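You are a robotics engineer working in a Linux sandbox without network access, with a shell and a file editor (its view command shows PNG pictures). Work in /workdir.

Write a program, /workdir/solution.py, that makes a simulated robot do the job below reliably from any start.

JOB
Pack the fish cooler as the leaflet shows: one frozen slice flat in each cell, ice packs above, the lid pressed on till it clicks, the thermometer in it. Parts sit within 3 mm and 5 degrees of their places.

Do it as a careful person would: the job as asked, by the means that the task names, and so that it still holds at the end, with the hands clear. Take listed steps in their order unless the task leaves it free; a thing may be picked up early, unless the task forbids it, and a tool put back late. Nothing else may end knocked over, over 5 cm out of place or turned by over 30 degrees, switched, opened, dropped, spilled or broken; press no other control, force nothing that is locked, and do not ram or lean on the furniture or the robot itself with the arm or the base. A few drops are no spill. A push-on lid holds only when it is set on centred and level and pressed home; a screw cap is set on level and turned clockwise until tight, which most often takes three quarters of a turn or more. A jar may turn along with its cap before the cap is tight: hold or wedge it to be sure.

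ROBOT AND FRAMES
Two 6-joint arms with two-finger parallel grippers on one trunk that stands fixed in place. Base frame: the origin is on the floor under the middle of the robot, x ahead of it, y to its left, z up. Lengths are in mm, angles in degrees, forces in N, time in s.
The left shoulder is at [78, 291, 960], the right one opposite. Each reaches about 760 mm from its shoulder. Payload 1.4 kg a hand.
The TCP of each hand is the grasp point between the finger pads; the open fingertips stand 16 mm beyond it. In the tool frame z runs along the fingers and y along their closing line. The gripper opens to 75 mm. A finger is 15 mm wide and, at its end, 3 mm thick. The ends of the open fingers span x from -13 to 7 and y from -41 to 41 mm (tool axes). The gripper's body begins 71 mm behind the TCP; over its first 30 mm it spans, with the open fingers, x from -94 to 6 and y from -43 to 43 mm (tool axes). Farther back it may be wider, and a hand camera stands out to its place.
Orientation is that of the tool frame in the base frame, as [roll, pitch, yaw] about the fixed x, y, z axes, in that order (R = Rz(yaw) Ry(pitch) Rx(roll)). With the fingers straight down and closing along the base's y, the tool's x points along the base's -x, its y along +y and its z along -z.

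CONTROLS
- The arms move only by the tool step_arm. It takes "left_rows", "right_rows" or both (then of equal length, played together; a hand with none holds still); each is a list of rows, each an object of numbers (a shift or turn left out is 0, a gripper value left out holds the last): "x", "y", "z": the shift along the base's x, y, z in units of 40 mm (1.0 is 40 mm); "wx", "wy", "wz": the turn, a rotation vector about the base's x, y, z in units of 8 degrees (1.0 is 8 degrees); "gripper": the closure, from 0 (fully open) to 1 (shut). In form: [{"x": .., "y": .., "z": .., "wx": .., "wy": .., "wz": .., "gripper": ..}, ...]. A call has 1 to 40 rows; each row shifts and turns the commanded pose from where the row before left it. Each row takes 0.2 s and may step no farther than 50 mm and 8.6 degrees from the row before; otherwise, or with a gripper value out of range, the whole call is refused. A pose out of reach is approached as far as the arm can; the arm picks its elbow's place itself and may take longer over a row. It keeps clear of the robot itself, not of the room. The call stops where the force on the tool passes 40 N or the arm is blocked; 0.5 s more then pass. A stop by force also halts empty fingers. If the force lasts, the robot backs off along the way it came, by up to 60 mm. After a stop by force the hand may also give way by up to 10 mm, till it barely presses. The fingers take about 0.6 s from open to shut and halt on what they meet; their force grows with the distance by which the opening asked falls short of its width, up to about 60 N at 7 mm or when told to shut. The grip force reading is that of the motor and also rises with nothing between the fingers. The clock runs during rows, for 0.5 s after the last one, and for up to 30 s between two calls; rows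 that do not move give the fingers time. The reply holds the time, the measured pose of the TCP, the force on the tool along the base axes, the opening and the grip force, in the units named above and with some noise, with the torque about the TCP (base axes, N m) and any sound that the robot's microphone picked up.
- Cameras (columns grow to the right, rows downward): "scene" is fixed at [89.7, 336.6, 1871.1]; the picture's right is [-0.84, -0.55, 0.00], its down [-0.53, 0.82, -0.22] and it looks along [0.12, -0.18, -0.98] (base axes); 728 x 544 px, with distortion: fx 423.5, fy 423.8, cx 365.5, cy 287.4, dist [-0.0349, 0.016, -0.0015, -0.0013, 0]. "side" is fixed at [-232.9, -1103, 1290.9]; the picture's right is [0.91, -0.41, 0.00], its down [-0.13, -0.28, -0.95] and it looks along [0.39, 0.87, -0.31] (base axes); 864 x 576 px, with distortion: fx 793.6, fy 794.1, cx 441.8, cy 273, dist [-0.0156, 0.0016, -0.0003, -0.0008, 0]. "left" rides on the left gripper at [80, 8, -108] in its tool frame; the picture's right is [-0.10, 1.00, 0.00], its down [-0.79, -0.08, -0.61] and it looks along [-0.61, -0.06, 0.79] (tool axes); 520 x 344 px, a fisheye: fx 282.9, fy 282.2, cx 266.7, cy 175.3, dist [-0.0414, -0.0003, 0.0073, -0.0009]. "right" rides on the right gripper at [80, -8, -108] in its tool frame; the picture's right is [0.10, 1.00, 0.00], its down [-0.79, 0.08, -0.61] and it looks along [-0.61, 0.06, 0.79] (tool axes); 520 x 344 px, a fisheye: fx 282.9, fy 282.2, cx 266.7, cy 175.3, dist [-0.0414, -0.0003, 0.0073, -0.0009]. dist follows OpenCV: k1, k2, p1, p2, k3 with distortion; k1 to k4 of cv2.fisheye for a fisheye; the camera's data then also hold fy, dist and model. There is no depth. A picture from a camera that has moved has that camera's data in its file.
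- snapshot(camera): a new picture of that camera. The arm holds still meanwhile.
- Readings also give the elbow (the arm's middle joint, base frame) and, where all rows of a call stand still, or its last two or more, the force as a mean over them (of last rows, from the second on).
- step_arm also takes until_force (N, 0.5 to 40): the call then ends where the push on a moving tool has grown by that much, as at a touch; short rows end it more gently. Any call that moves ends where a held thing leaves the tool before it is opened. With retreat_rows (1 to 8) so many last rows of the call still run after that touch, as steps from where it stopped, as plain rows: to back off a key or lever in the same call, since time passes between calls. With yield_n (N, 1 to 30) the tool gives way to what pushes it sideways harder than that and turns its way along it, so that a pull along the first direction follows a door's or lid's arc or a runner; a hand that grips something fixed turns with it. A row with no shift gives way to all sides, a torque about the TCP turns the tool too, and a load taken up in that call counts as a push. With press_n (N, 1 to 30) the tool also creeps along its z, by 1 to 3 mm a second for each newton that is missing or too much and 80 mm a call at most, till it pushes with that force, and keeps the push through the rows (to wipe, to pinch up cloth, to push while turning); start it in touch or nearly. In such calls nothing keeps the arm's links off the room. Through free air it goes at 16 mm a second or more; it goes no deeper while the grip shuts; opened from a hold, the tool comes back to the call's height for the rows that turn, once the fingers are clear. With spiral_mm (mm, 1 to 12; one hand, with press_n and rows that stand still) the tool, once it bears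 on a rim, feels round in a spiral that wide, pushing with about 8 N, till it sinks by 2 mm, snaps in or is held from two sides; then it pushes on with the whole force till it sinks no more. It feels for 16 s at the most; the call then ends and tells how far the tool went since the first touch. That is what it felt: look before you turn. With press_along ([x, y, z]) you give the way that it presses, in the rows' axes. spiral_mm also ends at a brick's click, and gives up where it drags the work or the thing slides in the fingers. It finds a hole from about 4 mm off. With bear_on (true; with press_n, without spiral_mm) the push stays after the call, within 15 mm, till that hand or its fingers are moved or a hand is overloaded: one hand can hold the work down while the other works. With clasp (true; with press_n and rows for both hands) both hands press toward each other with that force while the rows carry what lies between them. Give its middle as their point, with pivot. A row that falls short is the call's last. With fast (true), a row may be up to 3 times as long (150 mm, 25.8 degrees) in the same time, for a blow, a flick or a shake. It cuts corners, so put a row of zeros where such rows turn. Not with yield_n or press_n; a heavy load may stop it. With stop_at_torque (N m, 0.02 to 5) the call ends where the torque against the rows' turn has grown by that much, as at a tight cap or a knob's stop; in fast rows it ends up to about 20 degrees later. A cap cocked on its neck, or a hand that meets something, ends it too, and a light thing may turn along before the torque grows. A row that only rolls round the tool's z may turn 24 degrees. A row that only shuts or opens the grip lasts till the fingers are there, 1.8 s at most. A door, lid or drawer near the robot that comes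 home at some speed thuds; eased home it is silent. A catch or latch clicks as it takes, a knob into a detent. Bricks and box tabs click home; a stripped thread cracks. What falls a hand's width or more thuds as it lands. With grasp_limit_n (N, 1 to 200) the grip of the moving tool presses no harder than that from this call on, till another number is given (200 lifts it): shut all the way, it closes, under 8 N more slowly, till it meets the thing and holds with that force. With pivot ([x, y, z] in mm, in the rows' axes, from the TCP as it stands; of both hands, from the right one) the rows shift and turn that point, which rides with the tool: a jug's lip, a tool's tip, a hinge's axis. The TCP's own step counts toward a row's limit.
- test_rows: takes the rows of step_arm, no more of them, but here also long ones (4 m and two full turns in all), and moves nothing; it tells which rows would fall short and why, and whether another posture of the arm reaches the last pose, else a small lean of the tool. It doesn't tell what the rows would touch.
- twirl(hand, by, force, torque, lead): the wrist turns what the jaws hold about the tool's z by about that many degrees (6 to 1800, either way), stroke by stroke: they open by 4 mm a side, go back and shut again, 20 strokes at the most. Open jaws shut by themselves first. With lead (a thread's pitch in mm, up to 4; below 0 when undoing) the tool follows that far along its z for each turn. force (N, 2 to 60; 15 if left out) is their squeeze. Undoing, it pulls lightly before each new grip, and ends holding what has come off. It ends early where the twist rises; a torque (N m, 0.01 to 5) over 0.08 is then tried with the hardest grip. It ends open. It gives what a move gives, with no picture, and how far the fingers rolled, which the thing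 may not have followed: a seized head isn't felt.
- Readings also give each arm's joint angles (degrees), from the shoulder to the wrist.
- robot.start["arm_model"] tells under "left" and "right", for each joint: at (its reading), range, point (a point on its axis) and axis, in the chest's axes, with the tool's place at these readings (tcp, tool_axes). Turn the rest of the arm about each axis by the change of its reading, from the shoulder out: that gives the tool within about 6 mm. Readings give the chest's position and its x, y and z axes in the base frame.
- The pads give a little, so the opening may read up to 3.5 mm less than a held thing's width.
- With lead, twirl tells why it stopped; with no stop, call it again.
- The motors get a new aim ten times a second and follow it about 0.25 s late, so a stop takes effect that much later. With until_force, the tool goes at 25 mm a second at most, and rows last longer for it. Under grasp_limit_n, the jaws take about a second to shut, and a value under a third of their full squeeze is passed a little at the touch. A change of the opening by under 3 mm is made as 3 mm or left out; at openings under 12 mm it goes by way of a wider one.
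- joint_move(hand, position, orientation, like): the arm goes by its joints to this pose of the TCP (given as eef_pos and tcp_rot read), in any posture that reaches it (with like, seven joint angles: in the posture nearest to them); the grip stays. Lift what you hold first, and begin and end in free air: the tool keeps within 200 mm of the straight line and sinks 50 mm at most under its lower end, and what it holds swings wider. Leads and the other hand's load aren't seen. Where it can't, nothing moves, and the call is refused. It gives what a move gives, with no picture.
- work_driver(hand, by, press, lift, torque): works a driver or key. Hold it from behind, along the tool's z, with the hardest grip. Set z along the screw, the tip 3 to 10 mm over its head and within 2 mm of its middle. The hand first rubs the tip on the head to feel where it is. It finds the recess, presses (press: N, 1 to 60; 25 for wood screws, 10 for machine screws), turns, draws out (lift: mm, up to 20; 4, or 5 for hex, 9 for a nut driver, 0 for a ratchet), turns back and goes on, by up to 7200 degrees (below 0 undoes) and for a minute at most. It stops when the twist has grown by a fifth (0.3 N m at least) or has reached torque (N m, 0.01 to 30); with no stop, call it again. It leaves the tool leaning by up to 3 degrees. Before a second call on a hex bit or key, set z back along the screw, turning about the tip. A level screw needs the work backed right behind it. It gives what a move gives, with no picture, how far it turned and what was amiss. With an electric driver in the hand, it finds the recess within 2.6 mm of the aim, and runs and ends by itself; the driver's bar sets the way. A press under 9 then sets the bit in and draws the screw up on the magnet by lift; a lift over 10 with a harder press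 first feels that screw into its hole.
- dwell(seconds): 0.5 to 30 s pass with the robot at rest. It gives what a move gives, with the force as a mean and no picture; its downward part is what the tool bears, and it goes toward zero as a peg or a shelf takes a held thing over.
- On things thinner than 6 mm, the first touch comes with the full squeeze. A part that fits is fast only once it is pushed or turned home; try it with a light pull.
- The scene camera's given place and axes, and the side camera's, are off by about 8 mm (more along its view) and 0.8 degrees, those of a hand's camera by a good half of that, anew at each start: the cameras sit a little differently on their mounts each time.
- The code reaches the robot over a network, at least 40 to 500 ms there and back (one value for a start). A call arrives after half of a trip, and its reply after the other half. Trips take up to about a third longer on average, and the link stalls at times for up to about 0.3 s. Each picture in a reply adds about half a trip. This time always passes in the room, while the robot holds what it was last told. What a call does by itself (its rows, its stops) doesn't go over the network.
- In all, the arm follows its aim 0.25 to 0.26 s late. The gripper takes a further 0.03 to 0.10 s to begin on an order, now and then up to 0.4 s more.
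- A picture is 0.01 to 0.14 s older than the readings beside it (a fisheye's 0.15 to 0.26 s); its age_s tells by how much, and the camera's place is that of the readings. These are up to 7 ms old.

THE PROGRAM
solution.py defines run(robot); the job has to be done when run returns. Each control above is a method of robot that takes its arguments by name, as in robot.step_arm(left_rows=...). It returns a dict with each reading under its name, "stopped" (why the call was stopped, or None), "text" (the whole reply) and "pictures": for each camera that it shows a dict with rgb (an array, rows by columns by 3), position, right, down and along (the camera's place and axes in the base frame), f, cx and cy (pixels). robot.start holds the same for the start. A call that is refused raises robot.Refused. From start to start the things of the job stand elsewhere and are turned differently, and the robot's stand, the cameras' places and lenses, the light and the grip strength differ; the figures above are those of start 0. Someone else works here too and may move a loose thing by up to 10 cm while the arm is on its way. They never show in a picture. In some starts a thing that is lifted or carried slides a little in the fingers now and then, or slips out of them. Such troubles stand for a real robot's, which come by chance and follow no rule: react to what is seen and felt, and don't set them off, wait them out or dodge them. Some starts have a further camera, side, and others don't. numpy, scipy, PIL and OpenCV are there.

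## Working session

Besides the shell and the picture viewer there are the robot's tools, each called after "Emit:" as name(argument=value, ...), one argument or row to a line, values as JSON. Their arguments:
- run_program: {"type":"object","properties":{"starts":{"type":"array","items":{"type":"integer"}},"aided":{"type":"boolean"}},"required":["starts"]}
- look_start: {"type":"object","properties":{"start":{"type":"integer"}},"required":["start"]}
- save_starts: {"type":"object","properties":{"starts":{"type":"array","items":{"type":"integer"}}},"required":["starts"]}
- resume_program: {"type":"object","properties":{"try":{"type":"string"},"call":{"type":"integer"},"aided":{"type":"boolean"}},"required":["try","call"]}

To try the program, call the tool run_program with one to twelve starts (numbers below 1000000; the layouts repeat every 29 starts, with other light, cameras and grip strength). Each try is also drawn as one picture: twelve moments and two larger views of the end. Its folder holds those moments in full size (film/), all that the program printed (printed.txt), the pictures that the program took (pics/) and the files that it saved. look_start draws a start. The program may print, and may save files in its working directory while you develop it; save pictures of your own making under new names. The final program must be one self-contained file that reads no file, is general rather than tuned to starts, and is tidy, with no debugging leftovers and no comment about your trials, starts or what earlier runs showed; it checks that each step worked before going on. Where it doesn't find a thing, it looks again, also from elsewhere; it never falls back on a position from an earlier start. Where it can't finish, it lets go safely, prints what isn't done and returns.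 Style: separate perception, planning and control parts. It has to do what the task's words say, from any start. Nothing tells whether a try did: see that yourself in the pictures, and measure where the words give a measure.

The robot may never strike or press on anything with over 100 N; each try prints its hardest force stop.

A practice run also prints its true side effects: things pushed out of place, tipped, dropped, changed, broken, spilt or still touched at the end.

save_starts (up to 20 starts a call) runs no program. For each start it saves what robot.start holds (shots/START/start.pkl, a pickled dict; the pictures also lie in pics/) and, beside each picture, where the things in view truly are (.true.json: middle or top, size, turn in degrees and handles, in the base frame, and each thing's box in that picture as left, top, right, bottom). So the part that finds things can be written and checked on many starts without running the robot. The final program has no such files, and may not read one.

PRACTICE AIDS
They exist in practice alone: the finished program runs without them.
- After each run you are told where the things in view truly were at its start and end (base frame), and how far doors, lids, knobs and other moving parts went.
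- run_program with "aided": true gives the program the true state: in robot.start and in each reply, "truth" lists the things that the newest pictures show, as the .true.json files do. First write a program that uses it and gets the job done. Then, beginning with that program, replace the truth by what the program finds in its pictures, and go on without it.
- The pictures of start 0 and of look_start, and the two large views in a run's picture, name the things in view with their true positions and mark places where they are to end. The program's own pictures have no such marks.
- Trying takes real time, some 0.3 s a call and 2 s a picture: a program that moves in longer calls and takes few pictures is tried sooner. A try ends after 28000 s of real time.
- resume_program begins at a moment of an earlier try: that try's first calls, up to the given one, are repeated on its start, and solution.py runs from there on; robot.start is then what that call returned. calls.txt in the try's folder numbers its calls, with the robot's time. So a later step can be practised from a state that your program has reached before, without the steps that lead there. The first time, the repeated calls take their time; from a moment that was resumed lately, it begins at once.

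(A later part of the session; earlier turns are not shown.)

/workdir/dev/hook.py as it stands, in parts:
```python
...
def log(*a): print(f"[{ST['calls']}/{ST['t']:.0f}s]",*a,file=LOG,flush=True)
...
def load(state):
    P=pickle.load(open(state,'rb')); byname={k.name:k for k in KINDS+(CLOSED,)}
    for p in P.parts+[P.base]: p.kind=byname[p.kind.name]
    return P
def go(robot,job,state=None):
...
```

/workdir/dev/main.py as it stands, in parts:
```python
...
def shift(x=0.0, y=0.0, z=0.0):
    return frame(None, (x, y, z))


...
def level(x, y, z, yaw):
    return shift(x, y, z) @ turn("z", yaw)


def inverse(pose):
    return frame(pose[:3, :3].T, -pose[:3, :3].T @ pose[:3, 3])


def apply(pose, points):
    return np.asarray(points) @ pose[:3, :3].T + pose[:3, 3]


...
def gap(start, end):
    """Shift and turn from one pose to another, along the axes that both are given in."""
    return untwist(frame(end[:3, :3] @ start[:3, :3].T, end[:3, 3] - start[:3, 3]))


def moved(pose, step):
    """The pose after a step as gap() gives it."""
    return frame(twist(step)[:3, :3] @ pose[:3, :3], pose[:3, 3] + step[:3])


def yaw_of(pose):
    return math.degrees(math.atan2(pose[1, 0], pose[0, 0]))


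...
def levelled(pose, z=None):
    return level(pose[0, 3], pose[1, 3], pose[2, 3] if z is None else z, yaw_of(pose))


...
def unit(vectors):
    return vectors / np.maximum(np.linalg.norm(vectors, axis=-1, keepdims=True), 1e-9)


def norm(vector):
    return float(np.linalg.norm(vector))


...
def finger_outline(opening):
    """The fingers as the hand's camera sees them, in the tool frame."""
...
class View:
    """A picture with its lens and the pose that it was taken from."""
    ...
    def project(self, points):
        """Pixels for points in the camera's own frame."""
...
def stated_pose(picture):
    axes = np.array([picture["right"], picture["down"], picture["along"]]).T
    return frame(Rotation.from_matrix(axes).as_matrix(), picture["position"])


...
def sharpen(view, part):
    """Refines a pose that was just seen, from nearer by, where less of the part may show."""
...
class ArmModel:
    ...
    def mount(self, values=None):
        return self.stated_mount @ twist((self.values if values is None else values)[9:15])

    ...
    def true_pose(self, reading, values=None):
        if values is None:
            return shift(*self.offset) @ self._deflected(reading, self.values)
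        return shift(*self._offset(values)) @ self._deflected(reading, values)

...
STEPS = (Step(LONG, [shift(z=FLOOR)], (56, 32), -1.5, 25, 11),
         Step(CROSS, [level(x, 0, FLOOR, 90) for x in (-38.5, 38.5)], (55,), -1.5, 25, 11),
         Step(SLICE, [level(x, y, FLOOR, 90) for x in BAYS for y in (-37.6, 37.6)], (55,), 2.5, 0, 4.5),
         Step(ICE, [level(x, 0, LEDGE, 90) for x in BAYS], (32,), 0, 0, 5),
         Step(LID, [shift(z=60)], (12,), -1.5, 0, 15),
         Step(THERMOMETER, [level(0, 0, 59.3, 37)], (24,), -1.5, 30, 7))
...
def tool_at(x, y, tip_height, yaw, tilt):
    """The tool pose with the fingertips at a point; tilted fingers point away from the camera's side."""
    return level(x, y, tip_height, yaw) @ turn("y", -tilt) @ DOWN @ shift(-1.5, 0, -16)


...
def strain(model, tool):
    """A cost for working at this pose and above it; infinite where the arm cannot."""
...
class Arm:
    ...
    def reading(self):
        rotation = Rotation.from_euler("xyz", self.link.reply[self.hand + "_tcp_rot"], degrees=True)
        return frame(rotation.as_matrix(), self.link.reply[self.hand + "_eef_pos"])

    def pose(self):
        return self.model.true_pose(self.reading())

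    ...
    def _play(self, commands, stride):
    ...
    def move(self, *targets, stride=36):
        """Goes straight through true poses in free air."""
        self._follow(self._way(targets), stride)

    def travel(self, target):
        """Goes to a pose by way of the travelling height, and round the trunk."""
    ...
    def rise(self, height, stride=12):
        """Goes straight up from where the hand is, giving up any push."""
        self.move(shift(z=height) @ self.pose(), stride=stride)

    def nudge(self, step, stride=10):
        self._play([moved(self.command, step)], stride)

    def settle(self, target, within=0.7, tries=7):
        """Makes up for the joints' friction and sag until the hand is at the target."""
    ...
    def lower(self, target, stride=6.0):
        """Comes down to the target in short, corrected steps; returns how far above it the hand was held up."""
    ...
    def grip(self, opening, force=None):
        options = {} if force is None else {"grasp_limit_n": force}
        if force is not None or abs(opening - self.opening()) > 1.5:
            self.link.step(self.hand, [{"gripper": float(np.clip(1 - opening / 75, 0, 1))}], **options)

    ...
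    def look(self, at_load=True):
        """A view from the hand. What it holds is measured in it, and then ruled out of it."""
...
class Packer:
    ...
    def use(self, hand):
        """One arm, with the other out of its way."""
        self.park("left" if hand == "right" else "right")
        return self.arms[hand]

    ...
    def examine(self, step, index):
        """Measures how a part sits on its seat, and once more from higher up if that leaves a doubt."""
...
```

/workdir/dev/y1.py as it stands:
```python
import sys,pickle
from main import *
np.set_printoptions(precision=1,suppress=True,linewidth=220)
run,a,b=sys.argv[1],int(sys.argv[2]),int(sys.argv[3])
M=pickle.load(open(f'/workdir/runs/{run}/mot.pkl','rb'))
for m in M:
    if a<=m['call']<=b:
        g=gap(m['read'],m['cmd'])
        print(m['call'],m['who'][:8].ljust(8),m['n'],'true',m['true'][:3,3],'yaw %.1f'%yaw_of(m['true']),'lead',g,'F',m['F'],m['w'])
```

View /workdir/v/a.png

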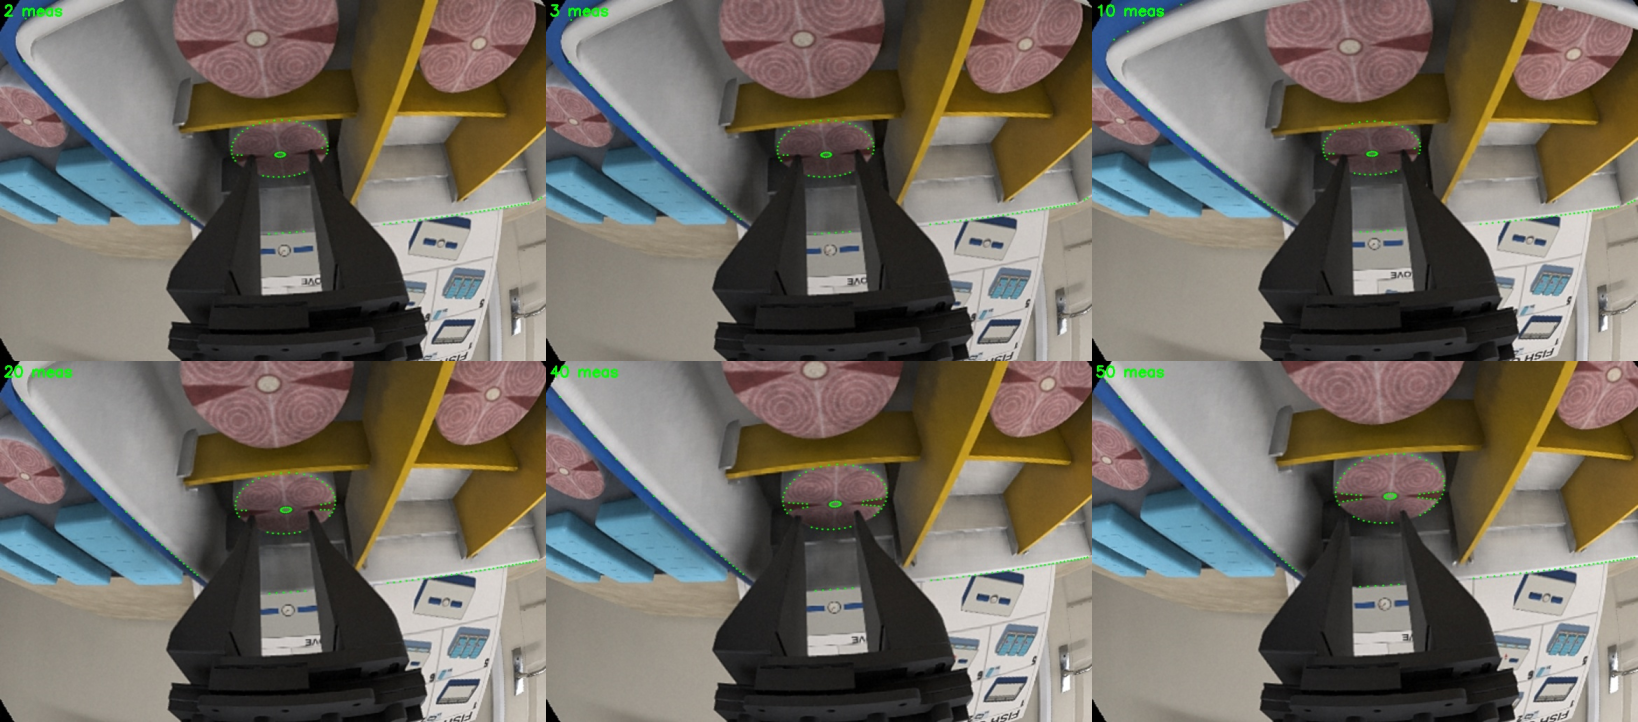

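```bash
cd /workdir/dev && cat > y5.py <<'EOF'
"""slides: wanted vs achieved in the tool's level frame (x = toward the camera's side)"""
import sys,re,glob,pickle
from main import *
np.set_printoptions(precision=1,suppress=True,linewidth=220)
nums=lambda s: np.array([float(x) for x in re.findall(r'-?\d+\.?\d*',s)])
R=[]
for run in sys.argv[1:]:
  for r in sorted(glob.glob('../runs/'+run)):
    L=[l.split('] ',1)[-1] for l in open(r+'/log.txt').read().split('\n')]
    for i,l in enumerate(L):
        if l.startswith('SLIDE'):
            a=[x for x in L[:i] if 'SEAT' in x and 'None' not in x]; b=[x for x in L[i:] if 'SEAT' in x]; p=[x for x in L[i:] if x.startswith('PIC')]
            if not a or not b or 'None' in b[0]: continue
            seat,o0=[nums(x) for x in re.findall(r'\[([^\]]*)\]',a[-1])[:2]]; o1=nums(re.findall(r'\[([^\]]*)\]',b[0])[1])
            d=pickle.load(open(f"{r}/raw/{int(p[0].split()[1]):03d}.pkl",'rb')); m=d['model']
            tool=m.true_pose(stated_pose(d['pic'])@inverse(m.stated_mount)); S=d['base']@level(seat[0],seat[1],12,90); sg=np.sign(S[:3,0]@tool[:3,0])
            R.append((l.split()[1],round(np.degrees(np.arccos(-tool[2,2]))/10)*10,r[8:],-o0[[0,1,5]]*(sg,sg,1),(o1-o0)[[0,1,5]]*(sg,sg,1)))
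for x in sorted(R,key=lambda x:x[:2]): print(*x)
EOF
python3 y5.py '015*' '017*' '018*' '019*'
```

```text
ice 0 017_start1 [-1.2 -2.1 -0.3] [-0.  -1.8  0.2]
ice 0 017_start1 [-1.8 -2.7 -1.1] [-0.3 -3.5 -0.3]
ice 0 018_start1 [-0.7 -2.8 -0. ] [ 0.3 -1.9  0.4]
ice 0 018_start1 [-0.9 -2.2 -0.9] [ 0.8 -0.4  0. ]
ice 0 018_start1 [-1.7 -2.  -0.9] [ 0.4 -0.6  0.1]
ice 0 018_start1 [-2.  -1.7 -1. ] [ 0.4 -0.6  0. ]
ice 0 018_start1 [-2.1 -1.3 -1. ] [ 0.3 -0.7 -0.1]
slice 0 015_start0 [-1.6  1.6 -0.3] [-1.3  1.1  0.2]
slice 0 015_start1 [ 1.5 -1.8  0.9] [ 2.  -1.7  0.4]
slice 0 015_start1 [ 1.8 -1.3  0.8] [ 3.9 -1.4  1.1]
slice 0 017_start0 [-2.1 -0.7  1. ] [-2.   0.2  0.9]
slice 0 017_start1 [-0.3 -2.9  1.2] [ 0.4 -3.3  0.7]
slice 0 017_start1 [3.8 0.6 0.4] [ 4.3  1.6 -1.5]
slice 0 017_start1 [ 1.4 -1.8  0.6] [ 0.6 -1.1  0.2]
slice 0 017_start1 [ 2.5 -0.1  1. ] [ 3.9 -1.1  0.2]
slice 0 018_start0 [-1.6  1.5  0.5] [-1.2  1.2  0.9]
slice 0 018_start0 [-1.9  3.3 -1. ] [-1.6  3.4 -1. ]
slice 0 018_start0 [-4.1  0.4 -0.2] [-1.8  0.8 -0.3]
slice 0 018_start0 [-2.2 -0.4  0.3] [-1.1  0.6  0.1]
slice 0 018_start1 [ 1.3 -1.4  1. ] [ 0.4 -0.4  0.2]
slice 0 018_start1 [ 5.7 -1.5  0.4] [ 5.9 -1.8  0.1]
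slice 0 018_start1 [ 2.5 -1.8  1. ] [ 0.8 -1.   0.8]
slice 0 018_start1 [ 1.7 -0.8  0.4] [ 0.2 -0.1  0.3]
slice 0 018_start1 [2.  0.3 0.5] [ 3.6 -1.6  0.5]
slice 0 018_start1 [-1.5  1.9 -0. ] [-1.2  3.2 -0.9]
slice 0 018_start16 [ 1.8 -1.5 -1.1] [ 1.1 -2.   0.5]
slice 0 018_start16 [ 1.8 -0.4 -0.1] [ 1.6  0.2 -0.2]
slice 0 018_start16 [ 4.1 -0.6  0.5] [ 3.1 -1.1  0.5]
slice 0 018_start24 [ 0.6 -1.9  0.2] [ 1.2 -4.9  0.1]
slice 0 018_start24 [-0.7  2.8 -0. ] [ 0.5  5.5 -3.5]
slice 0 018_start24 [-1.3 -2.8  3.8] [-0.  -4.3  3.7]
slice 0 018_start24 [-1.3  1.4  0.1] [-0.3  4.2 -2.7]
slice 0 018_start24 [2.7 1.  0.9] [ 4.2  0.5 -0.5]
slice 0 018_start24 [-0.3  2.1  0.5] [ 0.8  3.1 -1.4]
slice 0 018_start24 [-0.   2.3  0.7] [0.3 2.4 0.3]
slice 0 019_start26 [-1.8 -2.6  1.4] [-1.  -1.8  1. ]
slice 10 019_start18 [-1.7 -1.2  0.4] [-2.  -0.1  0.1]
slice 10 019_start3 [-1.8 -1.3  0.4] [-1.  -0.8 -0.2]
slice 20 018_start16 [-1.9 -1.8  0.8] [-0.4 -2.2  0.6]
slice 20 019_start18 [-1.9  2.2  0.5] [-2.   0.4  0.3]
slice 20 019_start18 [-2.  -2.3  0.7] [-3.1 -0.8  0. ]
slice 20 019_start18 [ 1.3 -1.6  0.7] [-0.1 -0.2  0.1]
slice 20 019_start18 [ 1.7 -1.5  0.3] [ 0.3 -0.1 -0.3]
slice 20 019_start18 [ 1.8 -1.6  0.7] [ 0.6 -0.3  0. ]
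slice 30 017_start5 [-2.3  1.   1.8] [-4.   2.  -0.6]
slice 30 018_start24 [ 0.3 -2.1 -0.8] [-0.9 -2.1 -0.7]
slice 30 019_start26 [ 1.   2.  -0.8] [-1.   0.4  0. ]
slice 30 019_start26 [ 2.   1.5 -0.2] [-0.1  0.1  0. ]
slice 30 019_start26 [ 2.   1.4 -0.4] [-0.2  0.4  0. ]
slice 30 019_start26 [ 2.1  1.  -0.5] [-0.2  0.2 -0.1]
slice 30 019_start26 [ 2.2  0.7 -0.6] [ 0.3 -0.4  0.5]
```

```bash
cat > /workdir/solution.py <<'EOF'
import sys; sys.path.insert(0,'/workdir/dev')
import hook
from main import *
def drag(self,change,depth,mode):
    slack = gap(self.reading(), self.command)
    for _ in range(10):
        if gap(self.reading(), self.command)[2] > slack[2] - depth: self.nudge(np.r_[0, 0, -3, 0, 0, 0])
    p0=self.pose(); target = change @ p0
    for n in range(24):
        error = self.error(target)
        there = norm(error[:2]) < .5
        if there and abs(error[5]) < .7: break
        self.nudge(np.r_[unit(error[:2]) * np.clip(norm(error[:2]), 0 if there else 1.2, 3), 0, 0, 0, .8 * error[5]])
    if mode=='ease':
        self._play([moved(self.reading(), slack)], 15); self.nudge(np.r_[0, 0, 8, 0, 0, 0], 4)
    else: self.nudge(np.r_[0, 0, 36, 0, 0, 0], 40)
    return n
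def job(self):
    step=STEPS[2]; rng=np.random.default_rng(1); sit=self.sitting['slice']
    for i in sit: sit[i].hand='left'; 
    for rep in range(6):
      for depth,mode in ((5,'ease'),(5,'quick'),(12,'quick')):
        for index in list(sit):
            arm, sitter = self.use("left"), sit[index]
            goal = self.base.pose @ step.seats[index]
            touches = [tool_at(0, 0, step.kind.size[2], yaw, tilt) for yaw in (0, 180) for tilt in (0, 10, 20, 30)]
            touch = min(touches, key=lambda touch: strain(arm.model, goal @ touch) + 3 * touch[2, 2])
            sitter.tool=step.seats[index]@touch
            if not sitter.checked or rep==0 and mode=='ease': self.examine(step,index)
            o0=sitter.offset.copy()
            while True:
                w=2.4*unit(rng.normal(size=2))
                if norm(o0[:2,3]+w)<max(2.5,norm(o0[:2,3])-1): break
            arm.grip(26)
            arm.travel(shift(z=45) @ goal @ sitter.offset @ touch)
            sharpen(arm.look(), self.base)
            goal = self.base.pose @ step.seats[index]
            start = goal @ levelled(sitter.offset, 0)
            arm.settle(shift(z=40) @ start @ touch, 1.5)
            arm.lower(shift(z=5) @ start @ touch, 8)
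            n=drag(arm,goal@shift(*(o0[:2,3]+w))@inverse(start),depth,mode)
            arm.rise(30); self.examine(step,index); o1=sit[index].offset; sg=np.sign(touch[0,0])
            hook.log('EXP',depth,mode,index,'%.0f'%np.degrees(np.arccos(-touch[2,2])),n,*np.r_[sg*w,sg*(o1-o0)[:2,3],-yaw_of(o0),yaw_of(o1)-yaw_of(o0)].round(1))
def run(robot): hook.go(robot,job,'/workdir/runs/019_start26/state_420.pkl')
EOF
```

```text
(no output)
```

Emit:
resume_program(
  try="019_start26",
  call=420,
  aided=false,
)

```text
start 26: the program ran to its end; ended at 2915 s after 1607 calls; force stops 0; side effects: none; picture: runs/021_start26/film.png
truly, at the start (base frame, mm): blue cooler base middle [576.0, 71.0, 771.0], turned -88.0 degrees; long divider middle [471.0, 376.0, 756.0], turned -86.0 degrees; cross divider middle [428.0, 418.0, 765.0], turned -86.0 degrees; cross divider middle [388.0, 416.0, 765.0], turned -86.0 degrees; frozen fish slice middle [406.0, -130.0, 753.0], turned -84.0 degrees; frozen fish slice middle [403.0, -222.0, 753.0], turned -98.0 degrees; frozen fish slice middle [400.0, -314.0, 753.0], turned -89.0 degrees; frozen fish slice middle [489.0, -133.0, 753.0], turned -101.0 degrees; frozen fish slice middle [486.0, -225.0, 753.0], turned -87.0 degrees; frozen fish slice middle [483.0, -316.0, 753.0], turned 84.0 degrees; ice pack middle [619.0, -137.0, 754.0], turned -92.0 degrees; ice pack middle [616.0, -229.0, 754.0], turned -92.0 degrees; ice pack middle [613.0, -321.0, 754.0], turned -92.0 degrees; round thermometer middle [417.0, 282.0, 761.0], turned -86.0 degrees; white cooler lid middle [599.0, 384.0, 762.0], turned -86.0 degrees; left fish tray middle [531.0, 380.0, 752.0], turned -86.0 degrees
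truly, at the end (base frame, mm): blue cooler base middle [499.0, 70.0, 771.0], turned -90.0 degrees; long divider middle [498.0, 70.0, 764.0], turned -90.0 degrees; cross divider middle [499.0, 109.0, 773.0], turned -180.0 degrees; cross divider middle [498.0, 31.0, 773.0], turned -180.0 degrees; frozen fish slice middle [537.0, -5.0, 761.0], turned -89.0 degrees; frozen fish slice middle [403.0, -222.0, 753.0], turned -98.0 degrees; frozen fish slice middle [462.0, 2.0, 761.0], turned -86.0 degrees; frozen fish slice middle [489.0, -133.0, 753.0], turned -101.0 degrees; frozen fish slice middle [462.0, 71.0, 761.0], turned -87.0 degrees; frozen fish slice middle [483.0, -316.0, 753.0], turned 84.0 degrees; ice pack middle [619.0, -137.0, 754.0], turned -92.0 degrees; ice pack middle [616.0, -229.0, 754.0], turned -92.0 degrees; ice pack middle [613.0, -321.0, 754.0], turned -92.0 degrees; round thermometer middle [417.0, 282.0, 761.0], turned -86.0 degrees; white cooler lid middle [599.0, 384.0, 762.0], turned -86.0 degrees; right fish tray middle [529.0, -226.0, 745.0], turned -92.0 degrees
```

```bash
cd /workdir/dev && grep EXP ../runs/021_start26/log.txt | cut -d' ' -f3- | sort -k1,1n -k2,2 -k3,3n -s | awk '{ex=$8-$6; ey=$9-$7; al=($8*$6+$9*$7)/2.4; printf "%s  err %.1f %.1f along %.1f\n",$0,ex,ey,al}'; grep -c SETBACK ../runs/021_start26/log.txt; grep SETBACK ../runs/021_start26/log.txt | head; tail -3 ../runs/021_start26/log.txt
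```

```text
5 ease 0 30 8 2.2 1.1 -0.1 0.3 -0.5 -0.1  err -2.3 -0.8 along 0.0
5 ease 0 30 9 0.9 -2.2 0.6 -1.1 -0.7 -0.2  err -0.3 1.1 along 1.2
5 ease 0 30 10 2.3 0.7 0.6 -0.3 -0.4 -0.2  err -1.7 -1.0 along 0.5
5 ease 0 30 9 2.3 0.7 0.0 0.3 -0.8 -0.0  err -2.3 -0.4 along 0.1
5 ease 0 30 8 -2.2 1.0 -3.2 2.7 -2.6 -0.3  err -1.0 1.7 along 4.1
5 ease 0 30 11 -1.3 2.0 -3.1 2.3 -2.9 -1.6  err -1.8 0.3 along 3.6
5 ease 1 20 12 0.9 2.2 -1.3 2.0 0.1 0.2  err -2.2 -0.2 along 1.3
5 ease 1 20 7 -1.7 1.7 -1.8 1.1 -2.7 -0.6  err -0.1 -0.6 along 2.1
5 ease 1 20 8 1.7 1.7 -0.3 0.3 -2.2 -0.1  err -2.0 -1.4 along 0.0
5 ease 1 20 5 -0.4 2.4 -1.6 1.3 -1.8 -0.6  err -1.2 -1.1 along 1.6
5 ease 1 20 20 2.4 -0.1 1.3 -1.1 -1.0 -0.1  err -1.1 -1.0 along 1.3
5 ease 1 20 10 0.7 2.3 -0.6 1.5 -3.4 -0.3  err -1.3 -0.8 along 1.3
5 ease 3 10 9 0.6 -2.3 0.3 -0.7 -0.2 0.2  err -0.3 1.6 along 0.7
5 ease 3 10 7 0.2 -2.4 -0.3 -0.8 -0.4 -0.1  err -0.5 1.6 along 0.8
5 ease 3 10 3 -1.4 1.9 -1.3 0.6 -2.1 -0.5  err 0.1 -1.3 along 1.2
5 ease 3 10 4 1.0 2.2 -0.2 0.2 -1.5 -0.1  err -1.2 -2.0 along 0.1
5 ease 3 10 13 -1.2 2.1 -1.8 1.6 -1.9 0.1  err -0.6 -0.5 along 2.3
5 ease 3 10 4 0.8 2.3 -0.2 0.4 -2.8 -0.4  err -1.0 -1.9 along 0.3
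5 quick 0 30 10 1.7 1.7 0.7 1.2 -0.3 0.1  err -1.0 -0.5 along 1.3
5 quick 0 30 8 2.3 -0.6 0.7 -0.8 -0.5 -0.1  err -1.6 -0.2 along 0.9
5 quick 0 30 9 1.7 -1.7 2.6 -2.8 -0.3 0.6  err 0.9 -1.1 along 3.8
5 quick 0 30 12 1.5 -1.9 1.0 -0.9 -0.8 0.7  err -0.5 1.0 along 1.3
5 quick 0 30 1 -1.8 1.6 -1.9 1.0 -2.3 -1.0  err -0.1 -0.6 along 2.1
5 quick 0 30 7 1.3 2.0 -0.1 1.0 -1.3 -0.3  err -1.4 -1.0 along 0.8
5 quick 1 20 11 0.3 -2.4 0.7 -2.4 -0.1 0.5  err 0.4 0.0 along 2.5
5 quick 1 20 3 0.5 2.4 -0.8 -0.4 -2.2 0.1  err -1.3 -2.8 along -0.6
5 quick 1 20 3 -0.5 2.3 -1.4 0.6 -2.1 -1.2  err -0.9 -1.7 along 0.9
5 quick 1 20 9 2.4 0.4 0.5 -0.6 -1.2 0.1  err -1.9 -1.0 along 0.4
5 quick 1 20 3 0.4 2.4 -1.1 0.8 -1.0 -0.1  err -1.5 -1.6 along 0.6
5 quick 1 20 9 2.2 1.1 0.1 -0.5 -3.0 -0.0  err -2.1 -1.6 along -0.1
5 quick 3 10 8 1.9 1.5 0.5 0.5 -0.4 -0.3  err -1.4 -1.0 along 0.7
5 quick 3 10 2 0.7 2.3 0.1 -1.0 -0.3 0.2  err -0.6 -3.3 along -0.9
5 quick 3 10 7 2.2 0.9 0.3 -0.4 -1.6 -0.1  err -1.9 -1.3 along 0.1
5 quick 3 10 2 1.6 1.8 -0.0 -0.1 -1.4 -0.0  err -1.6 -1.9 along -0.1
5 quick 3 10 5 1.1 2.1 0.2 0.6 -2.0 -0.2  err -0.9 -1.5 along 0.6
5 quick 3 10 9 2.2 -0.9 0.8 -1.3 -2.4 0.2  err -1.4 -0.4 along 1.2
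12 quick 0 30 1 1.7 1.7 -0.6 0.6 -0.5 0.3  err -2.3 -1.1 along 0.0
12 quick 0 30 6 1.9 1.5 -1.5 1.5 -0.4 0.0  err -3.4 0.0 along -0.2
12 quick 0 30 3 -1.3 2.0 -2.9 2.4 -0.8 -0.0  err -1.6 0.4 along 3.6
12 quick 0 30 11 2.3 -0.8 4.0 -4.0 -1.4 1.2  err 1.7 -3.2 along 5.2
12 quick 0 30 10 2.4 -0.1 3.7 -2.7 -1.4 1.6  err 1.3 -2.6 along 3.8
12 quick 0 30 22 1.9 -1.5 0.9 -0.8 -1.0 -0.5  err -1.0 0.7 along 1.2
12 quick 1 20 14 2.1 -1.1 3.3 -4.5 -0.7 2.1  err 1.2 -3.4 along 5.0
12 quick 1 20 13 0.7 2.3 0.4 -1.0 -2.3 -0.0  err -0.3 -3.3 along -0.8
12 quick 1 20 14 -0.6 2.3 0.3 -0.3 -0.9 0.9  err 0.9 -2.6 along -0.4
12 quick 1 20 10 1.6 1.8 -0.5 0.5 -1.3 -0.2  err -2.1 -1.3 along 0.0
12 quick 1 20 15 2.4 0.0 2.8 -3.5 -0.8 2.6  err 0.4 -3.5 along 2.8
12 quick 1 20 14 0.1 2.4 0.3 -2.0 -3.0 0.8  err 0.2 -4.4 along -2.0
12 quick 3 10 5 -0.4 2.4 -1.2 0.6 -0.1 0.3  err -0.8 -1.8 along 0.8
12 quick 3 10 12 2.3 0.6 1.7 -1.3 -0.4 1.6  err -0.6 -1.9 along 1.3
12 quick 3 10 11 1.7 1.7 -0.2 0.7 -1.5 -0.0  err -1.9 -1.0 along 0.4
12 quick 3 10 13 2.0 1.3 0.9 -0.2 -1.4 0.5  err -1.1 -1.5 along 0.6
12 quick 3 10 13 2.4 0.0 1.0 -1.0 -1.8 0.9  err -1.4 -1.0 along 1.0
12 quick 3 10 5 1.3 2.0 -0.4 0.7 -2.6 -0.0  err -1.7 -1.3 along 0.4
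0
[2027/2915s]   SEAT slice [-76.7 -37.6] [-0.6 -1.7 -0.  -0.   0.   0.5] 
[2027/2915s] EXP 12 quick 0 30 22 1.9 -1.5 0.9 -0.8 -1.0 -0.5
[2027/2915s] END cpu 27
```

```bash
cat > /workdir/solution.py <<'EOF'
import sys; sys.path.insert(0,'/workdir/dev')
import hook
from main import *
def job(self):
    step=STEPS[2]; rng=np.random.default_rng(1); sit=self.sitting['slice']
    for rep in range(6):
      for tip,opening,drop in ((13,57,2),(13,60,4)):
        for index in list(sit):
            arm, sitter = self.use("left"), sit[index]; sitter.hand='left'
            seat=step.seats[index]
            goal = self.base.pose @ seat
            touches = [tool_at(0, 0, tip, yaw, tilt) for yaw in (0, 180) for tilt in (0, 10, 15, 20, 24, 28)]
            touches = [t for t in touches if -t[2,2]<.99 or (seat@t)[1,0]*seat[1,3]>0]
            touch = min(touches, key=lambda touch: strain(arm.model, goal @ touch) + 8 * touch[2, 2])
            sitter.tool=seat@touch
            if not sitter.checked or rep==0 and drop==2: self.examine(step,index)
            o0=sitter.offset.copy()
            w=np.zeros(2) if norm(o0[:2,3])>1.5 else 2.8*unit(rng.normal(size=2))
            arm.grip(opening)
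            arm.travel(shift(z=45) @ goal @ sitter.offset @ touch)
            sharpen(arm.look(), self.base)
            goal = self.base.pose @ seat
            start = goal @ level(o0[0,3],o0[1,3],0,0)
            arm.settle(shift(z=40) @ start @ touch, 1.5)
            arm.lower(shift(z=9) @ start @ touch, 8)
            arm.settle(shift(z=8) @ start @ touch, 1,3)
            up=arm.lower(start @ touch, 4)
            arm.grip(0,10); wd=arm.opening()
            held=inverse(arm.pose())@goal@levelled(o0,0); 
            mid=inverse(held); mid[1,3]=0; held=inverse(mid)
            target=goal@shift(w[0],w[1],drop)@inverse(held)
            arm.nudge(np.r_[0,0,5,0,0,0])
            arm.settle(target,.6); e=arm.error(target)
            arm.grip(wd+4.5); arm.link.step('left',[{'x':0.}])
            arm.move(shift(z=12) @ arm.pose(), shift(z=55) @ arm.pose(), stride=12)
            self.examine(step,index); o1=sit[index].offset; sg=np.sign(touch[0,0])
            hook.log('EXP',opening,index,'%.0f'%np.degrees(np.arccos(-touch[2,2])),'up %.1f'%up,wd,'from',o0[:2,3],'to',w,'err',(o1[:2,3]-w)*(sg,1),'yaw %.1f %.1f'%(yaw_of(o0),yaw_of(o1)),e[:3])
def run(robot): hook.go(robot,job,'/workdir/runs/019_start26/state_420.pkl')
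EOF
```

```text
(no output)
```

Emit:
resume_program(
  try="019_start26",
  call=420,
  aided=false,
)

```text
start 26: the program ran to its end; ended at 1437 s after 511 calls; force stops 0; side effects: divider cross is still touched; picture: runs/022_start26/film.png
truly, at the start (base frame, mm): blue cooler base middle [576.0, 71.0, 771.0], turned -88.0 degrees; long divider middle [471.0, 376.0, 756.0], turned -86.0 degrees; cross divider middle [428.0, 418.0, 765.0], turned -86.0 degrees; cross divider middle [388.0, 416.0, 765.0], turned -86.0 degrees; frozen fish slice middle [406.0, -130.0, 753.0], turned -84.0 degrees; frozen fish slice middle [403.0, -222.0, 753.0], turned -98.0 degrees; frozen fish slice middle [400.0, -314.0, 753.0], turned -89.0 degrees; frozen fish slice middle [489.0, -133.0, 753.0], turned -101.0 degrees; frozen fish slice middle [486.0, -225.0, 753.0], turned -87.0 degrees; frozen fish slice middle [483.0, -316.0, 753.0], turned 84.0 degrees; ice pack middle [619.0, -137.0, 754.0], turned -92.0 degrees; ice pack middle [616.0, -229.0, 754.0], turned -92.0 degrees; ice pack middle [613.0, -321.0, 754.0], turned -92.0 degrees; round thermometer middle [417.0, 282.0, 761.0], turned -86.0 degrees; white cooler lid middle [599.0, 384.0, 762.0], turned -86.0 degrees; left fish tray middle [531.0, 380.0, 752.0], turned -86.0 degrees
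truly, at the end (base frame, mm): blue cooler base middle [493.0, 81.0, 771.0], turned -89.0 degrees; long divider middle [493.0, 81.0, 764.0], turned -89.0 degrees; cross divider middle [492.0, 119.0, 773.0], turned -179.0 degrees; cross divider middle [494.0, 42.0, 773.0], turned -179.0 degrees; frozen fish slice middle [530.0, 6.0, 761.0], turned -89.0 degrees; frozen fish slice middle [403.0, -222.0, 753.0], turned -98.0 degrees; frozen fish slice middle [457.0, 8.0, 761.0], turned -90.0 degrees; frozen fish slice middle [489.0, -133.0, 753.0], turned -101.0 degrees; frozen fish slice middle [456.0, 83.0, 761.0], turned -89.0 degrees; frozen fish slice middle [483.0, -316.0, 753.0], turned 84.0 degrees; ice pack middle [619.0, -137.0, 754.0], turned -92.0 degrees; ice pack middle [616.0, -229.0, 754.0], turned -92.0 degrees; ice pack middle [613.0, -321.0, 754.0], turned -92.0 degrees; round thermometer middle [417.0, 282.0, 761.0], turned -86.0 degrees; white cooler lid middle [599.0, 384.0, 762.0], turned -86.0 degrees; right fish tray middle [529.0, -226.0, 745.0], turned -92.0 degrees
  try: job(P)
         ~~~^^^
  File "solution.py", line 26, in job
    arm.settle(shift(z=8) @ start @ touch, 1,3)
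    ~~~~~~~~~~^^^^^^^^^^^^^^^^^^^^^^^^^^^^^^^^^
  File "/workdir/dev/hook.py", line 24, in g
    r=f(*a,**k)
  File "/workdir/dev/main.py", line 1246, in settle
    raise Setback(f"the {self.hand} hand does not get to its place")
main.Setback: the left hand does not get to its place
```

```bash
cd /workdir/dev && grep EXP ../runs/022_start26/log.txt | cut -d' ' -f3- | sort -k1,1n -k2,2n -s; grep SETBACK ../runs/022_start26/log.txt | head; tail -3 ../runs/022_start26/log.txt
```

```text
57 0 28 up 5.2 49.2 from [-1.9 -1.6] to [0. 0.] err [ 0.4 -2.4] yaw 0.2 0.3 [ 0.8 -0.8  1.2]
57 0 28 up 5.6 49.2 from [ 2.2 -1.8] to [0. 0.] err [ 0.9 -1.4] yaw 0.0 0.1 [ 0.9 -0.4  1.5]
57 0 28 up 5.4 49.2 from [ 0.8 -1.6] to [0. 0.] err [ 1.3 -1.1] yaw 1.0 0.2 [-0.1 -1.6  1.8]
57 1 15 up 1.4 49.2 from [-1.  -0.4] to [1.1 2.6] err [-0.6 -4.4] yaw -0.1 0.3 [ 0.5 -0.9  0.2]
57 1 15 up 1.4 49.2 from [ 0.1 -2.6] to [0. 0.] err [-0.3 -2.1] yaw -0.2 0.2 [ 0.6 -0.5  0.9]
57 1 15 up 2.2 49.2 from [-0.9 -2.3] to [0. 0.] err [-0.5 -3.4] yaw -0.1 -0.2 [ 0.6 -0.9  1.1]
57 3 10 up -1.0 49.4 from [-0.9 -0.3] to [ 0.7 -2.7] err [0.7 0.1] yaw 0.4 -0.1 [ 0.2 -0.   0.4]
57 3 10 up -1.1 49.2 from [ 0.5 -2.7] to [0. 0.] err [-0.8 -2.5] yaw 0.4 0.4 [ 0.2 -0.3  1.2]
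57 3 10 up -1.8 49.2 from [ 0.5 -2.9] to [0. 0.] err [-0.4 -2.5] yaw 0.6 0.4 [ 0.4 -0.3  1.1]
60 0 28 up 8.4 49.0 from [ 0.4 -2.4] to [0. 0.] err [ 2.2 -1.8] yaw 0.3 0.0 [ 2.4 -1.   2.8]
60 0 28 up 8.3 49.2 from [ 0.9 -1.4] to [0. 0.] err [ 0.8 -1.6] yaw 0.1 1.0 [ 0.8 -0.7  2.6]
60 1 15 up 6.4 49.2 from [ 0.5 -1.8] to [0. 0.] err [ 0.1 -2.6] yaw 0.3 -0.2 [ 0.8 -0.9  2.4]
60 1 15 up 6.5 49.0 from [-0.3 -2.1] to [0. 0.] err [-0.9 -2.3] yaw 0.2 -0.1 [-0.1  0.3  0.9]
60 3 10 up 0.4 49.2 from [ 1.4 -2.6] to [0. 0.] err [ 0.5 -2.7] yaw -0.1 0.4 [ 1.4 -0.8  2. ]
60 3 10 up -0.5 49.2 from [-0.8 -2.5] to [0. 0.] err [ 0.5 -2.9] yaw 0.4 0.6 [ 1.  -0.9  1.9]
[931/1436s] SETBACK the left hand does not get to its place
main.Setback: the left hand does not get to its place

[931/1436s] END cpu 8
```

```bash
cd /workdir/dev && grep -n "EXP 57 3" ../runs/022_start26/log.txt | head -3; awk 'NR>=1' ../runs/022_start26/log.txt | grep -B24 -m2 "EXP 57 3" | tail -26 | cut -c1-150; python3 y1.py 022_start26 640 690 | cut -c1-130 | tail -36
```

```text
50:[482/832s] EXP 57 3 10 up -1.0 49.4 from [-0.9 -0.3] to [ 0.7 -2.7] err [0.7 0.1] yaw 0.4 -0.1 [ 0.2 -0.   0.4]
179:[696/1118s] EXP 57 3 10 up -1.1 49.2 from [ 0.5 -2.7] to [0. 0.] err [-0.8 -2.5] yaw 0.4 0.4 [ 0.2 -0.3  1.2]
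295:[892/1382s] EXP 57 3 10 up -1.8 49.2 from [ 0.5 -2.9] to [0. 0.] err [-0.4 -2.5] yaw 0.6 0.4 [ 0.4 -0.3  1.1]
--
[662/1073s] PIC 24 left examine
[662/1073s]    refit base m172/172/182 s0.7 (486.6 84.5 739.8 y91.3 l0.5) d[-2.2  1.2 -0.1 -0.1 -0.  -0.2]
[662/1073s]    refit slice m33/33/48 s0.2 (451.2 9.3 752.5 y-178.5 l0.5) d[-0.5  0.3  0.  -0.  -0.   0.4]
[662/1073s]   SEAT slice [-76.7  37.6] [-0.4 -2.3  0.  -0.  -0.   0.2] 
[662/1073s] EXP 57 1 15 up 1.4 49.2 from [ 0.1 -2.6] to [0. 0.] err [-0.3 -2.1] yaw -0.2 0.2 [ 0.6 -0.5  0.9]
[663/1076s]    grip 57 -> 57.0 0.0
[665/1078s] PIC 25 left job
[665/1078s]    refit base m139/139/182 s1.0 (488.4 85.5 740.0 y91.5 l0.4) d[ 1.  -1.9  0.2 -0.2 -0.   0.2]
[667/1081s]    settle 2 [ 0.4 -0.4 -0.3  0.1  0.1  0.1] lag 3.9 
[672/1087s]    lower 5 [-0.9  0.5  1.2  0.4  0.3 -0. ] lag 4.6 [-1.3, 0.0, 0.0]
[675/1091s]    settle 3 [-0.6  1.1  0.2  0.2  0.1  0. ] lag 3.9 
[679/1096s]    lower 4 [ 0.8  3.1  1.1  0.2 -0.1  0.1] lag 10.5 [-5.8, 2.6, 2.6]
[680/1098s]    grip 0 -> 49.2 7.5
[688/1108s]    settle 7 [ 0.2 -0.3  1.2 -0.1 -0.   0.1] lag -2.3 
[689/1110s]    grip 54 -> 53.2 0.0
[692/1114s]    grip 75 -> 75.0 0.0
[694/1116s] PIC 26 left examine
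[694/1116s]    refit base m154/154/182 s0.5 (487.3 86.6 739.9 y91.5 l0.3) d[ 1.1  1.1 -0.1  0.  -0.1 -0. ]
[694/1116s]    refit slice m31/31/48 s0.5 (450.5 88.2 752.0 y-178.0 l0.3) d[-1.3  0.2  0.  -0.  -0.   0. ]
[694/1116s]   SEAT slice [ 0.  37.6] [-0.8 -2.5  0.  -0.  -0.   0.4] 
[696/1118s] PIC 27 left examine
[696/1118s]    refit base m159/159/182 s0.4 (486.5 85.2 740.0 y91.4 l0.2) d[-1.3  0.9  0.1 -0.  -0.  -0.1]
[696/1118s]    refit slice m33/33/48 s0.5 (449.7 87.0 752.0 y-178.2 l0.2) d[-1.3  0.1  0.  -0.  -0.   0.1]
[696/1118s]   SEAT slice [ 0.  37.6] [-0.8 -2.6  0.  -0.  -0.   0.5] 
[696/1118s] EXP 57 3 10 up -1.1 49.2 from [ 0.5 -2.7] to [0. 0.] err [-0.8 -2.5] yaw 0.4 0.4 [ 0.2 -0.3  1.2]
652 settle   2 true [448.2   8.4 777.9] yaw -178.3 lead [ -4.3   5.  -12.    0.1   0.2   0.1] F [-1.7, 2.2, 1.5] 49.2
653 settle   2 true [448.8   7.7 778.1] yaw -178.2 lead [ -3.    3.9 -11.2  -0.2   0.1   0.1] F [0.9, -1.3, 2.5] 49.2
654 settle   2 true [449.8   6.9 778.2] yaw -178.2 lead [ -2.6   3.6 -10.5  -0.5  -0.    0.2] F [2.8, -1.4, 1.7] 49.2
655 grip     1 true [449.6   7.1 777.9] yaw -178.2 lead [ -2.4   3.4 -10.2  -0.6  -0.1   0.2] F [-2.0, 2.0, 2.1] 51.6
656 job      1 true [449.6   7.1 777.9] yaw -178.2 lead [ -2.4   3.4 -10.2  -0.6  -0.1   0.2] F [-1.5, 1.1, 1.1] 51.6
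657 _follow  7 true [448.1   9.3 830. ] yaw -178.2 lead [-1.8  3.4 -1.9 -0.4 -0.5  0.1] F [4.1, -4.3, -1.3] 53.2
658 grip     1 true [448.6   8.7 831.5] yaw -178.3 lead [-2.3  4.  -3.4 -0.4 -0.5  0.2] F [1.4, -0.6, -0.5] 75.0
659 _follow  5 true [467.7   7.1 871.5] yaw -178.0 lead [-1.3  5.7 -8.4 -0.5  0.4 -0. ] F [0.3, -1.4, 1.0] 75.0
661 _follow  3 true [435.7  11.7 919.2] yaw -178.2 lead [-4.6  3.3 -4.2 -0.3  0.2 -0.1] F [1.9, -1.3, 0.9] 75.0
663 grip     1 true [434.7  12.  920.1] yaw -178.3 lead [-3.6  3.  -5.  -0.5 -0.  -0. ] F [1.7, -1.3, 0.1] 57.0
664 _follow  5 true [447.9  85.4 827.9] yaw -178.2 lead [-3.7  5.9 -6.9 -0.5  0.3 -0. ] F [-0.7, -0.6, 0.4] 57.0
666 settle   2 true [449.6  86.8 824.8] yaw -178.5 lead [-4.5  6.3 -9.7 -0.3  0.6  0.1] F [-0.1, 0.4, 0.9] 57.0
667 settle   2 true [448.7  87.8 821.3] yaw -178.5 lead [-4.   5.8 -9.4 -0.2  0.6  0.2] F [-0.8, 0.6, 0.8] 57.0
668 lower    2 true [448.9  87.2 813.7] yaw -178.6 lead [-4.2  6.3 -9.7 -0.1  0.7  0.4] F [0.6, -0.8, -0.2] 57.0
669 lower    2 true [448.5  87.8 805.5] yaw -178.3 lead [-4.   6.  -9.5 -0.1  0.6  0.2] F [-0.1, 1.2, 0.5] 57.0
670 lower    2 true [449.2  87.8 797.5] yaw -178.4 lead [-4.4  5.8 -9.5 -0.2  0.3  0.2] F [1.0, -0.4, 0.6] 57.0
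671 lower    2 true [450.2  87.3 790.7] yaw -178.3 lead [ -5.5   6.  -10.4   0.    0.6   0.1] F [1.7, -1.2, 1.9] 56.8
672 lower    2 true [450.   86.9 788.9] yaw -178.3 lead [ -6.    6.5 -10.1   0.3   0.9   0.1] F [-1.3, 0.0, 0.0] 56.8
673 settle   2 true [449.7  86.6 788.7] yaw -178.3 lead [-6.5  7.3 -9.8  0.5  1.   0. ] F [-0.7, 0.2, 0.9] 56.8
674 settle   2 true [449.8  86.7 788.7] yaw -178.3 lead [-7.2  7.9 -9.5  0.7  1.1 -0.1] F [0.5, -1.1, 1.1] 56.8
675 settle   2 true [449.7  86.4 788.9] yaw -178.4 lead [-7.7  8.9 -9.4  0.8  1.2 -0. ] F [1.0, -0.7, 0.7] 56.8
676 lower    2 true [449.6  86.4 787.3] yaw -178.3 lead [ -8.2   9.7 -11.8   1.1   1.4  -0.1] F [2.0, -1.1, 2.7] 56.8
677 lower    2 true [449.4  86.6 786.7] yaw -178.4 lead [ -8.5  10.2 -15.2   1.2   1.5  -0.1] F [-0.3, -1.5, 2.6] 56.8
678 lower    2 true [449.4  86.1 784.3] yaw -178.4 lead [ -8.8  11.3 -16.8   1.5   1.8  -0. ] F [1.1, -1.0, 2.0] 56.8
679 lower    2 true [448.3  84.4 780. ] yaw -178.5 lead [ -7.9  13.9 -15.9   1.6   1.6   0.1] F [-5.8, 2.6, 2.6] 56.8
680 grip     1 true [446.8  87.3 777.3] yaw -178.6 lead [ -6.3  10.9 -13.2   1.2   1.1   0.1] F [-1.9, 0.6, 1.9] 49.2
681 job      2 true [445.3  88.4 777.7] yaw -178.7 lead [-4.8  9.8 -8.5  0.9  0.7  0.1] F [-2.0, 0.9, 0.3] 49.2
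682 settle   2 true [445.5  87.6 778. ] yaw -178.8 lead [-3.2  7.4 -7.4  0.5  0.2 -0.1] F [1.2, -0.5, -0.3] 49.2
683 settle   2 true [445.3  86.6 778.2] yaw -179.1 lead [-1.4  5.8 -6.3  0.2 -0.2  0. ] F [-2.2, 1.6, -0.2] 49.2
684 settle   2 true [447.4  85.7 778.8] yaw -179.0 lead [-1.6  5.  -6.   0.  -0.2 -0. ] F [0.6, 0.9, -1.0] 49.2
685 settle   2 true [447.2  85.4 778.8] yaw -179.1 lead [-1.4  4.5 -5.5 -0.1 -0.3  0.1] F [-0.6, 0.2, 0.0] 49.2
686 settle   2 true [448.2  84.6 779.3] yaw -179.0 lead [-2.3  4.6 -5.6 -0.2 -0.3  0. ] F [1.9, 0.2, -0.5] 49.2
687 settle   2 true [447.2  85.1 778. ] yaw -179.1 lead [-2.   4.2 -4.2 -0.3 -0.3  0.1] F [1.3, -1.3, -0.7] 49.2
688 settle   2 true [447.2  85.  778.1] yaw -179.1 lead [-1.8  3.9 -3.2 -0.4 -0.4  0.2] F [2.3, -0.2, -0.2] 49.2
689 grip     1 true [447.5  84.1 778.4] yaw -179.0 lead [-2.1  4.8 -3.5 -0.2 -0.3  0.1] F [1.5, -0.7, 0.5] 53.2
690 job      1 true [447.5  84.1 778.4] yaw -179.0 lead [-2.1  4.8 -3.5 -0.2 -0.3  0.1] F [1.7, -0.7, 0.4] 53.2
```

```bash
cd /workdir/dev && grep -E "load m|MOVE|CAL" ../runs/019_start26/log.txt | cut -c1-150 | sed -n 1,40p; python3 - <<'EOF'
import pickle
from main import *
ims=[]
for r,n in (('022_start26',25),('020_start26',2)):
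    d=pickle.load(open(f'../runs/{r}/raw/{n:03d}.pkl','rb')); m=d['model']; v=View(d['pic'])
    im=cv2.resize(d['pic']['rgb'][...,::-1].copy(),None,fx=3,fy=3,interpolation=cv2.INTER_CUBIC)
    for u in v.project(apply(inverse(m.mount()),finger_outline(d['reply']['left_grip_width']).top)):
        cv2.circle(im,tuple(np.round((u+.5)*3-.5).astype(int)),2,(0,255,0),-1)
    ims.append(im[150:900,350:1250])
cv2.imwrite('/workdir/v/a.png',np.hstack(ims))
EOF
```

```text
[22/65s] CAL right [ 0.9 -1.4  0.  -0.9  0.6 -4.3  0.5  1.2  2.1 -2.   5.   3.9 -0.6  0.3 -0.4 -3.6  2.8 -2.1]
[41/124s] CAL left [ 0.3 -2.1 -1.2  2.  -0.5 -0.4  1.   2.3  3.9 -0.5 -0.9 -3.4 -0.3  0.3  0.1 -8.1  6.  -2.2]
[43/130s] MOVE base left tilt 15 cost 1.9 (567.9 78.4 740.0 y92.1 l0.0) -> (487.9 78.4 740.0 y92.1 l0.0) seat None
[62/165s] MOVE long divider left tilt 0 cost 1.6 (454.5 382.2 744.0 y93.8 l0.0) -> (0.0 0.0 12.0 y0.0 l0.0) seat 0
[82/197s]    load m24/24/118 s0.7 [-0.3  0.   0.  -0.  -0.8  0. ]
[85/202s]    load m24/24/118 s0.1 [-0.   0.1  0.  -0.  -0.1 -0.1]
[131/279s] MOVE cross divider left tilt 8 cost 1.5 (452.6 332.1 744.0 y94.0 l0.0) -> (38.5 0.0 12.0 y90.0 l0.0) seat 1
[134/288s] MOVE cross divider left tilt 8 cost 1.5 (419.1 423.1 743.8 y93.9 l0.0) -> (38.5 0.0 12.0 y-90.0 l0.0) seat 1
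[150/319s]    load m20/22/78 s0.3 [ 0.1 -0.1  0.2  0.   0.3 -0.1]
[155/326s]    load m18/22/78 s0.1 [ 0.1  0.  -0.2 -0.  -0.   0. ]
[181/362s] MOVE cross divider left tilt 16 cost 2.5 (242.1 266.3 806.2 y89.9 l0.0) -> (-38.5 0.0 12.0 y90.0 l0.0) seat 0
[197/404s] MOVE cross divider left tilt 24 cost 3.5 (375.6 421.5 744.0 y-87.0 l0.0) -> (-38.5 0.0 12.0 y90.0 l0.0) seat 0
[212/433s]    load m15/15/78 s0.7 [ 0.1 -0.   0.5  0.  -1.  -0.1]
[216/438s]    load m15/15/78 s0.1 [-0.1 -0.  -0.1 -0.  -0.   0. ]
[241/472s] MOVE slice right tilt 15 cost 0.4 (394.3 -310.1 744.0 y1.6 l0.0) -> (-76.7 37.6 12.0 y-90.0 l0.0) seat 1
[259/504s]    load m14/35/48 s1.3 [-0.1  0.   0.1 -0.   0.4 -0.1]
[262/508s]    load m34/34/48 s0.1 [-0.1  0.   0.1  0.   0.   0.1]
[283/536s] MOVE slice right tilt 28 cost 2.0 (479.9 -219.3 744.0 y3.7 l0.0) -> (0.0 37.6 12.0 y-90.0 l0.0) seat 3
[300/564s]    load m18/31/48 s1.5 [-0.   0.   0.1 -0.1 -0.3  0.4]
[306/571s]    load m23/31/48 s1.5 [-0.2  0.   0.1  0.   0.2  0.2]
[327/600s] MOVE slice right tilt 28 cost 2.6 (399.1 -124.1 744.0 y6.6 l0.0) -> (-76.7 -37.6 12.0 y-90.0 l0.0) seat 0
[343/625s]    load m20/31/48 s1.4 [-0.2  0.  -0.2  0.1  0.2 -0.1]
[348/632s]    load m21/31/48 s1.4 [-0.1  0.1  0.1  0.   0.1  0.1]
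[523/935s] MOVE slice right tilt 10 cost 2.8 (482.1 -126.3 744.0 y169.7 l0.0) -> (398.3 -132.5 744.0 y160.0 l0.0) seat None
[537/956s]    load m32/34/48 s0.4 [ 0.1 -0.1  0.6  0.   0.2  0.3]
[550/975s] MOVE slice left tilt 28 cost 2.2 (398.3 -132.5 744.0 y160.0 l0.0) -> (0.0 -37.6 12.0 y90.0 l0.0) seat 2
[570/1010s]    load m20/31/48 s1.2 [ 0.1  0.  -0.3  0.1  0.2  0.2]
[573/1014s]    load m16/30/48 s1.4 [ 0.   0.   0.1  0.   0.2 -0. ]
[588/1036s] MOVE slice right tilt 10 cost 2.8 (396.7 -216.9 744.0 y172.6 l0.0) -> (398.3 -132.5 744.0 y160.0 l0.0) seat None
[603/1064s]    load m32/34/48 s0.4 [ 0.4 -0.1 -0.1 -0.  -0.2  0.2]
[614/1080s] MOVE slice left tilt 28 cost 2.2 (398.3 -132.5 744.0 y160.0 l0.0) -> (76.7 -37.6 12.0 y90.0 l0.0) seat 4
[634/1116s]    load m18/31/48 s1.1 [ 0.2  0.  -0.7  0.1  0.7  0.3]
[637/1120s]    load m26/31/48 s1.5 [ 0.2 -0.   0.  -0.  -0.2 -0. ]
[662/1154s] MOVE slice right tilt 10 cost 3.4 (478.2 -312.1 744.0 y-4.9 l0.0) -> (398.3 -132.5 744.0 y-20.0 l0.0) seat None
[677/1183s]    load m31/34/48 s0.6 [ 0.7 -0.1  0.1 -0.  -0.6  0.1]
[687/1197s] MOVE slice left tilt 28 cost 2.2 (398.3 -132.5 744.0 y-20.0 l0.0) -> (76.7 37.6 12.0 y-90.0 l0.0) seat 5
[706/1232s]    load m15/30/48 s1.2 [-0.1 -0.3 -0.3 -0.  -0.3  0.5]
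[710/1237s]    load m24/30/48 s1.3 [-0.1 -0.1  0.1  0.  -0.1  0.1]
[765/1313s] MOVE ice pack right tilt 30 cost 1.8 (608.6 -316.1 744.0 y-1.5 l0.0) -> (-76.7 0.0 36.0 y-90.0 l0.0) seat 0
[781/1343s]    load m77/77/102 s0.5 [ 0.  -0.   0.3 -0.2 -0.2 -0.2]
```

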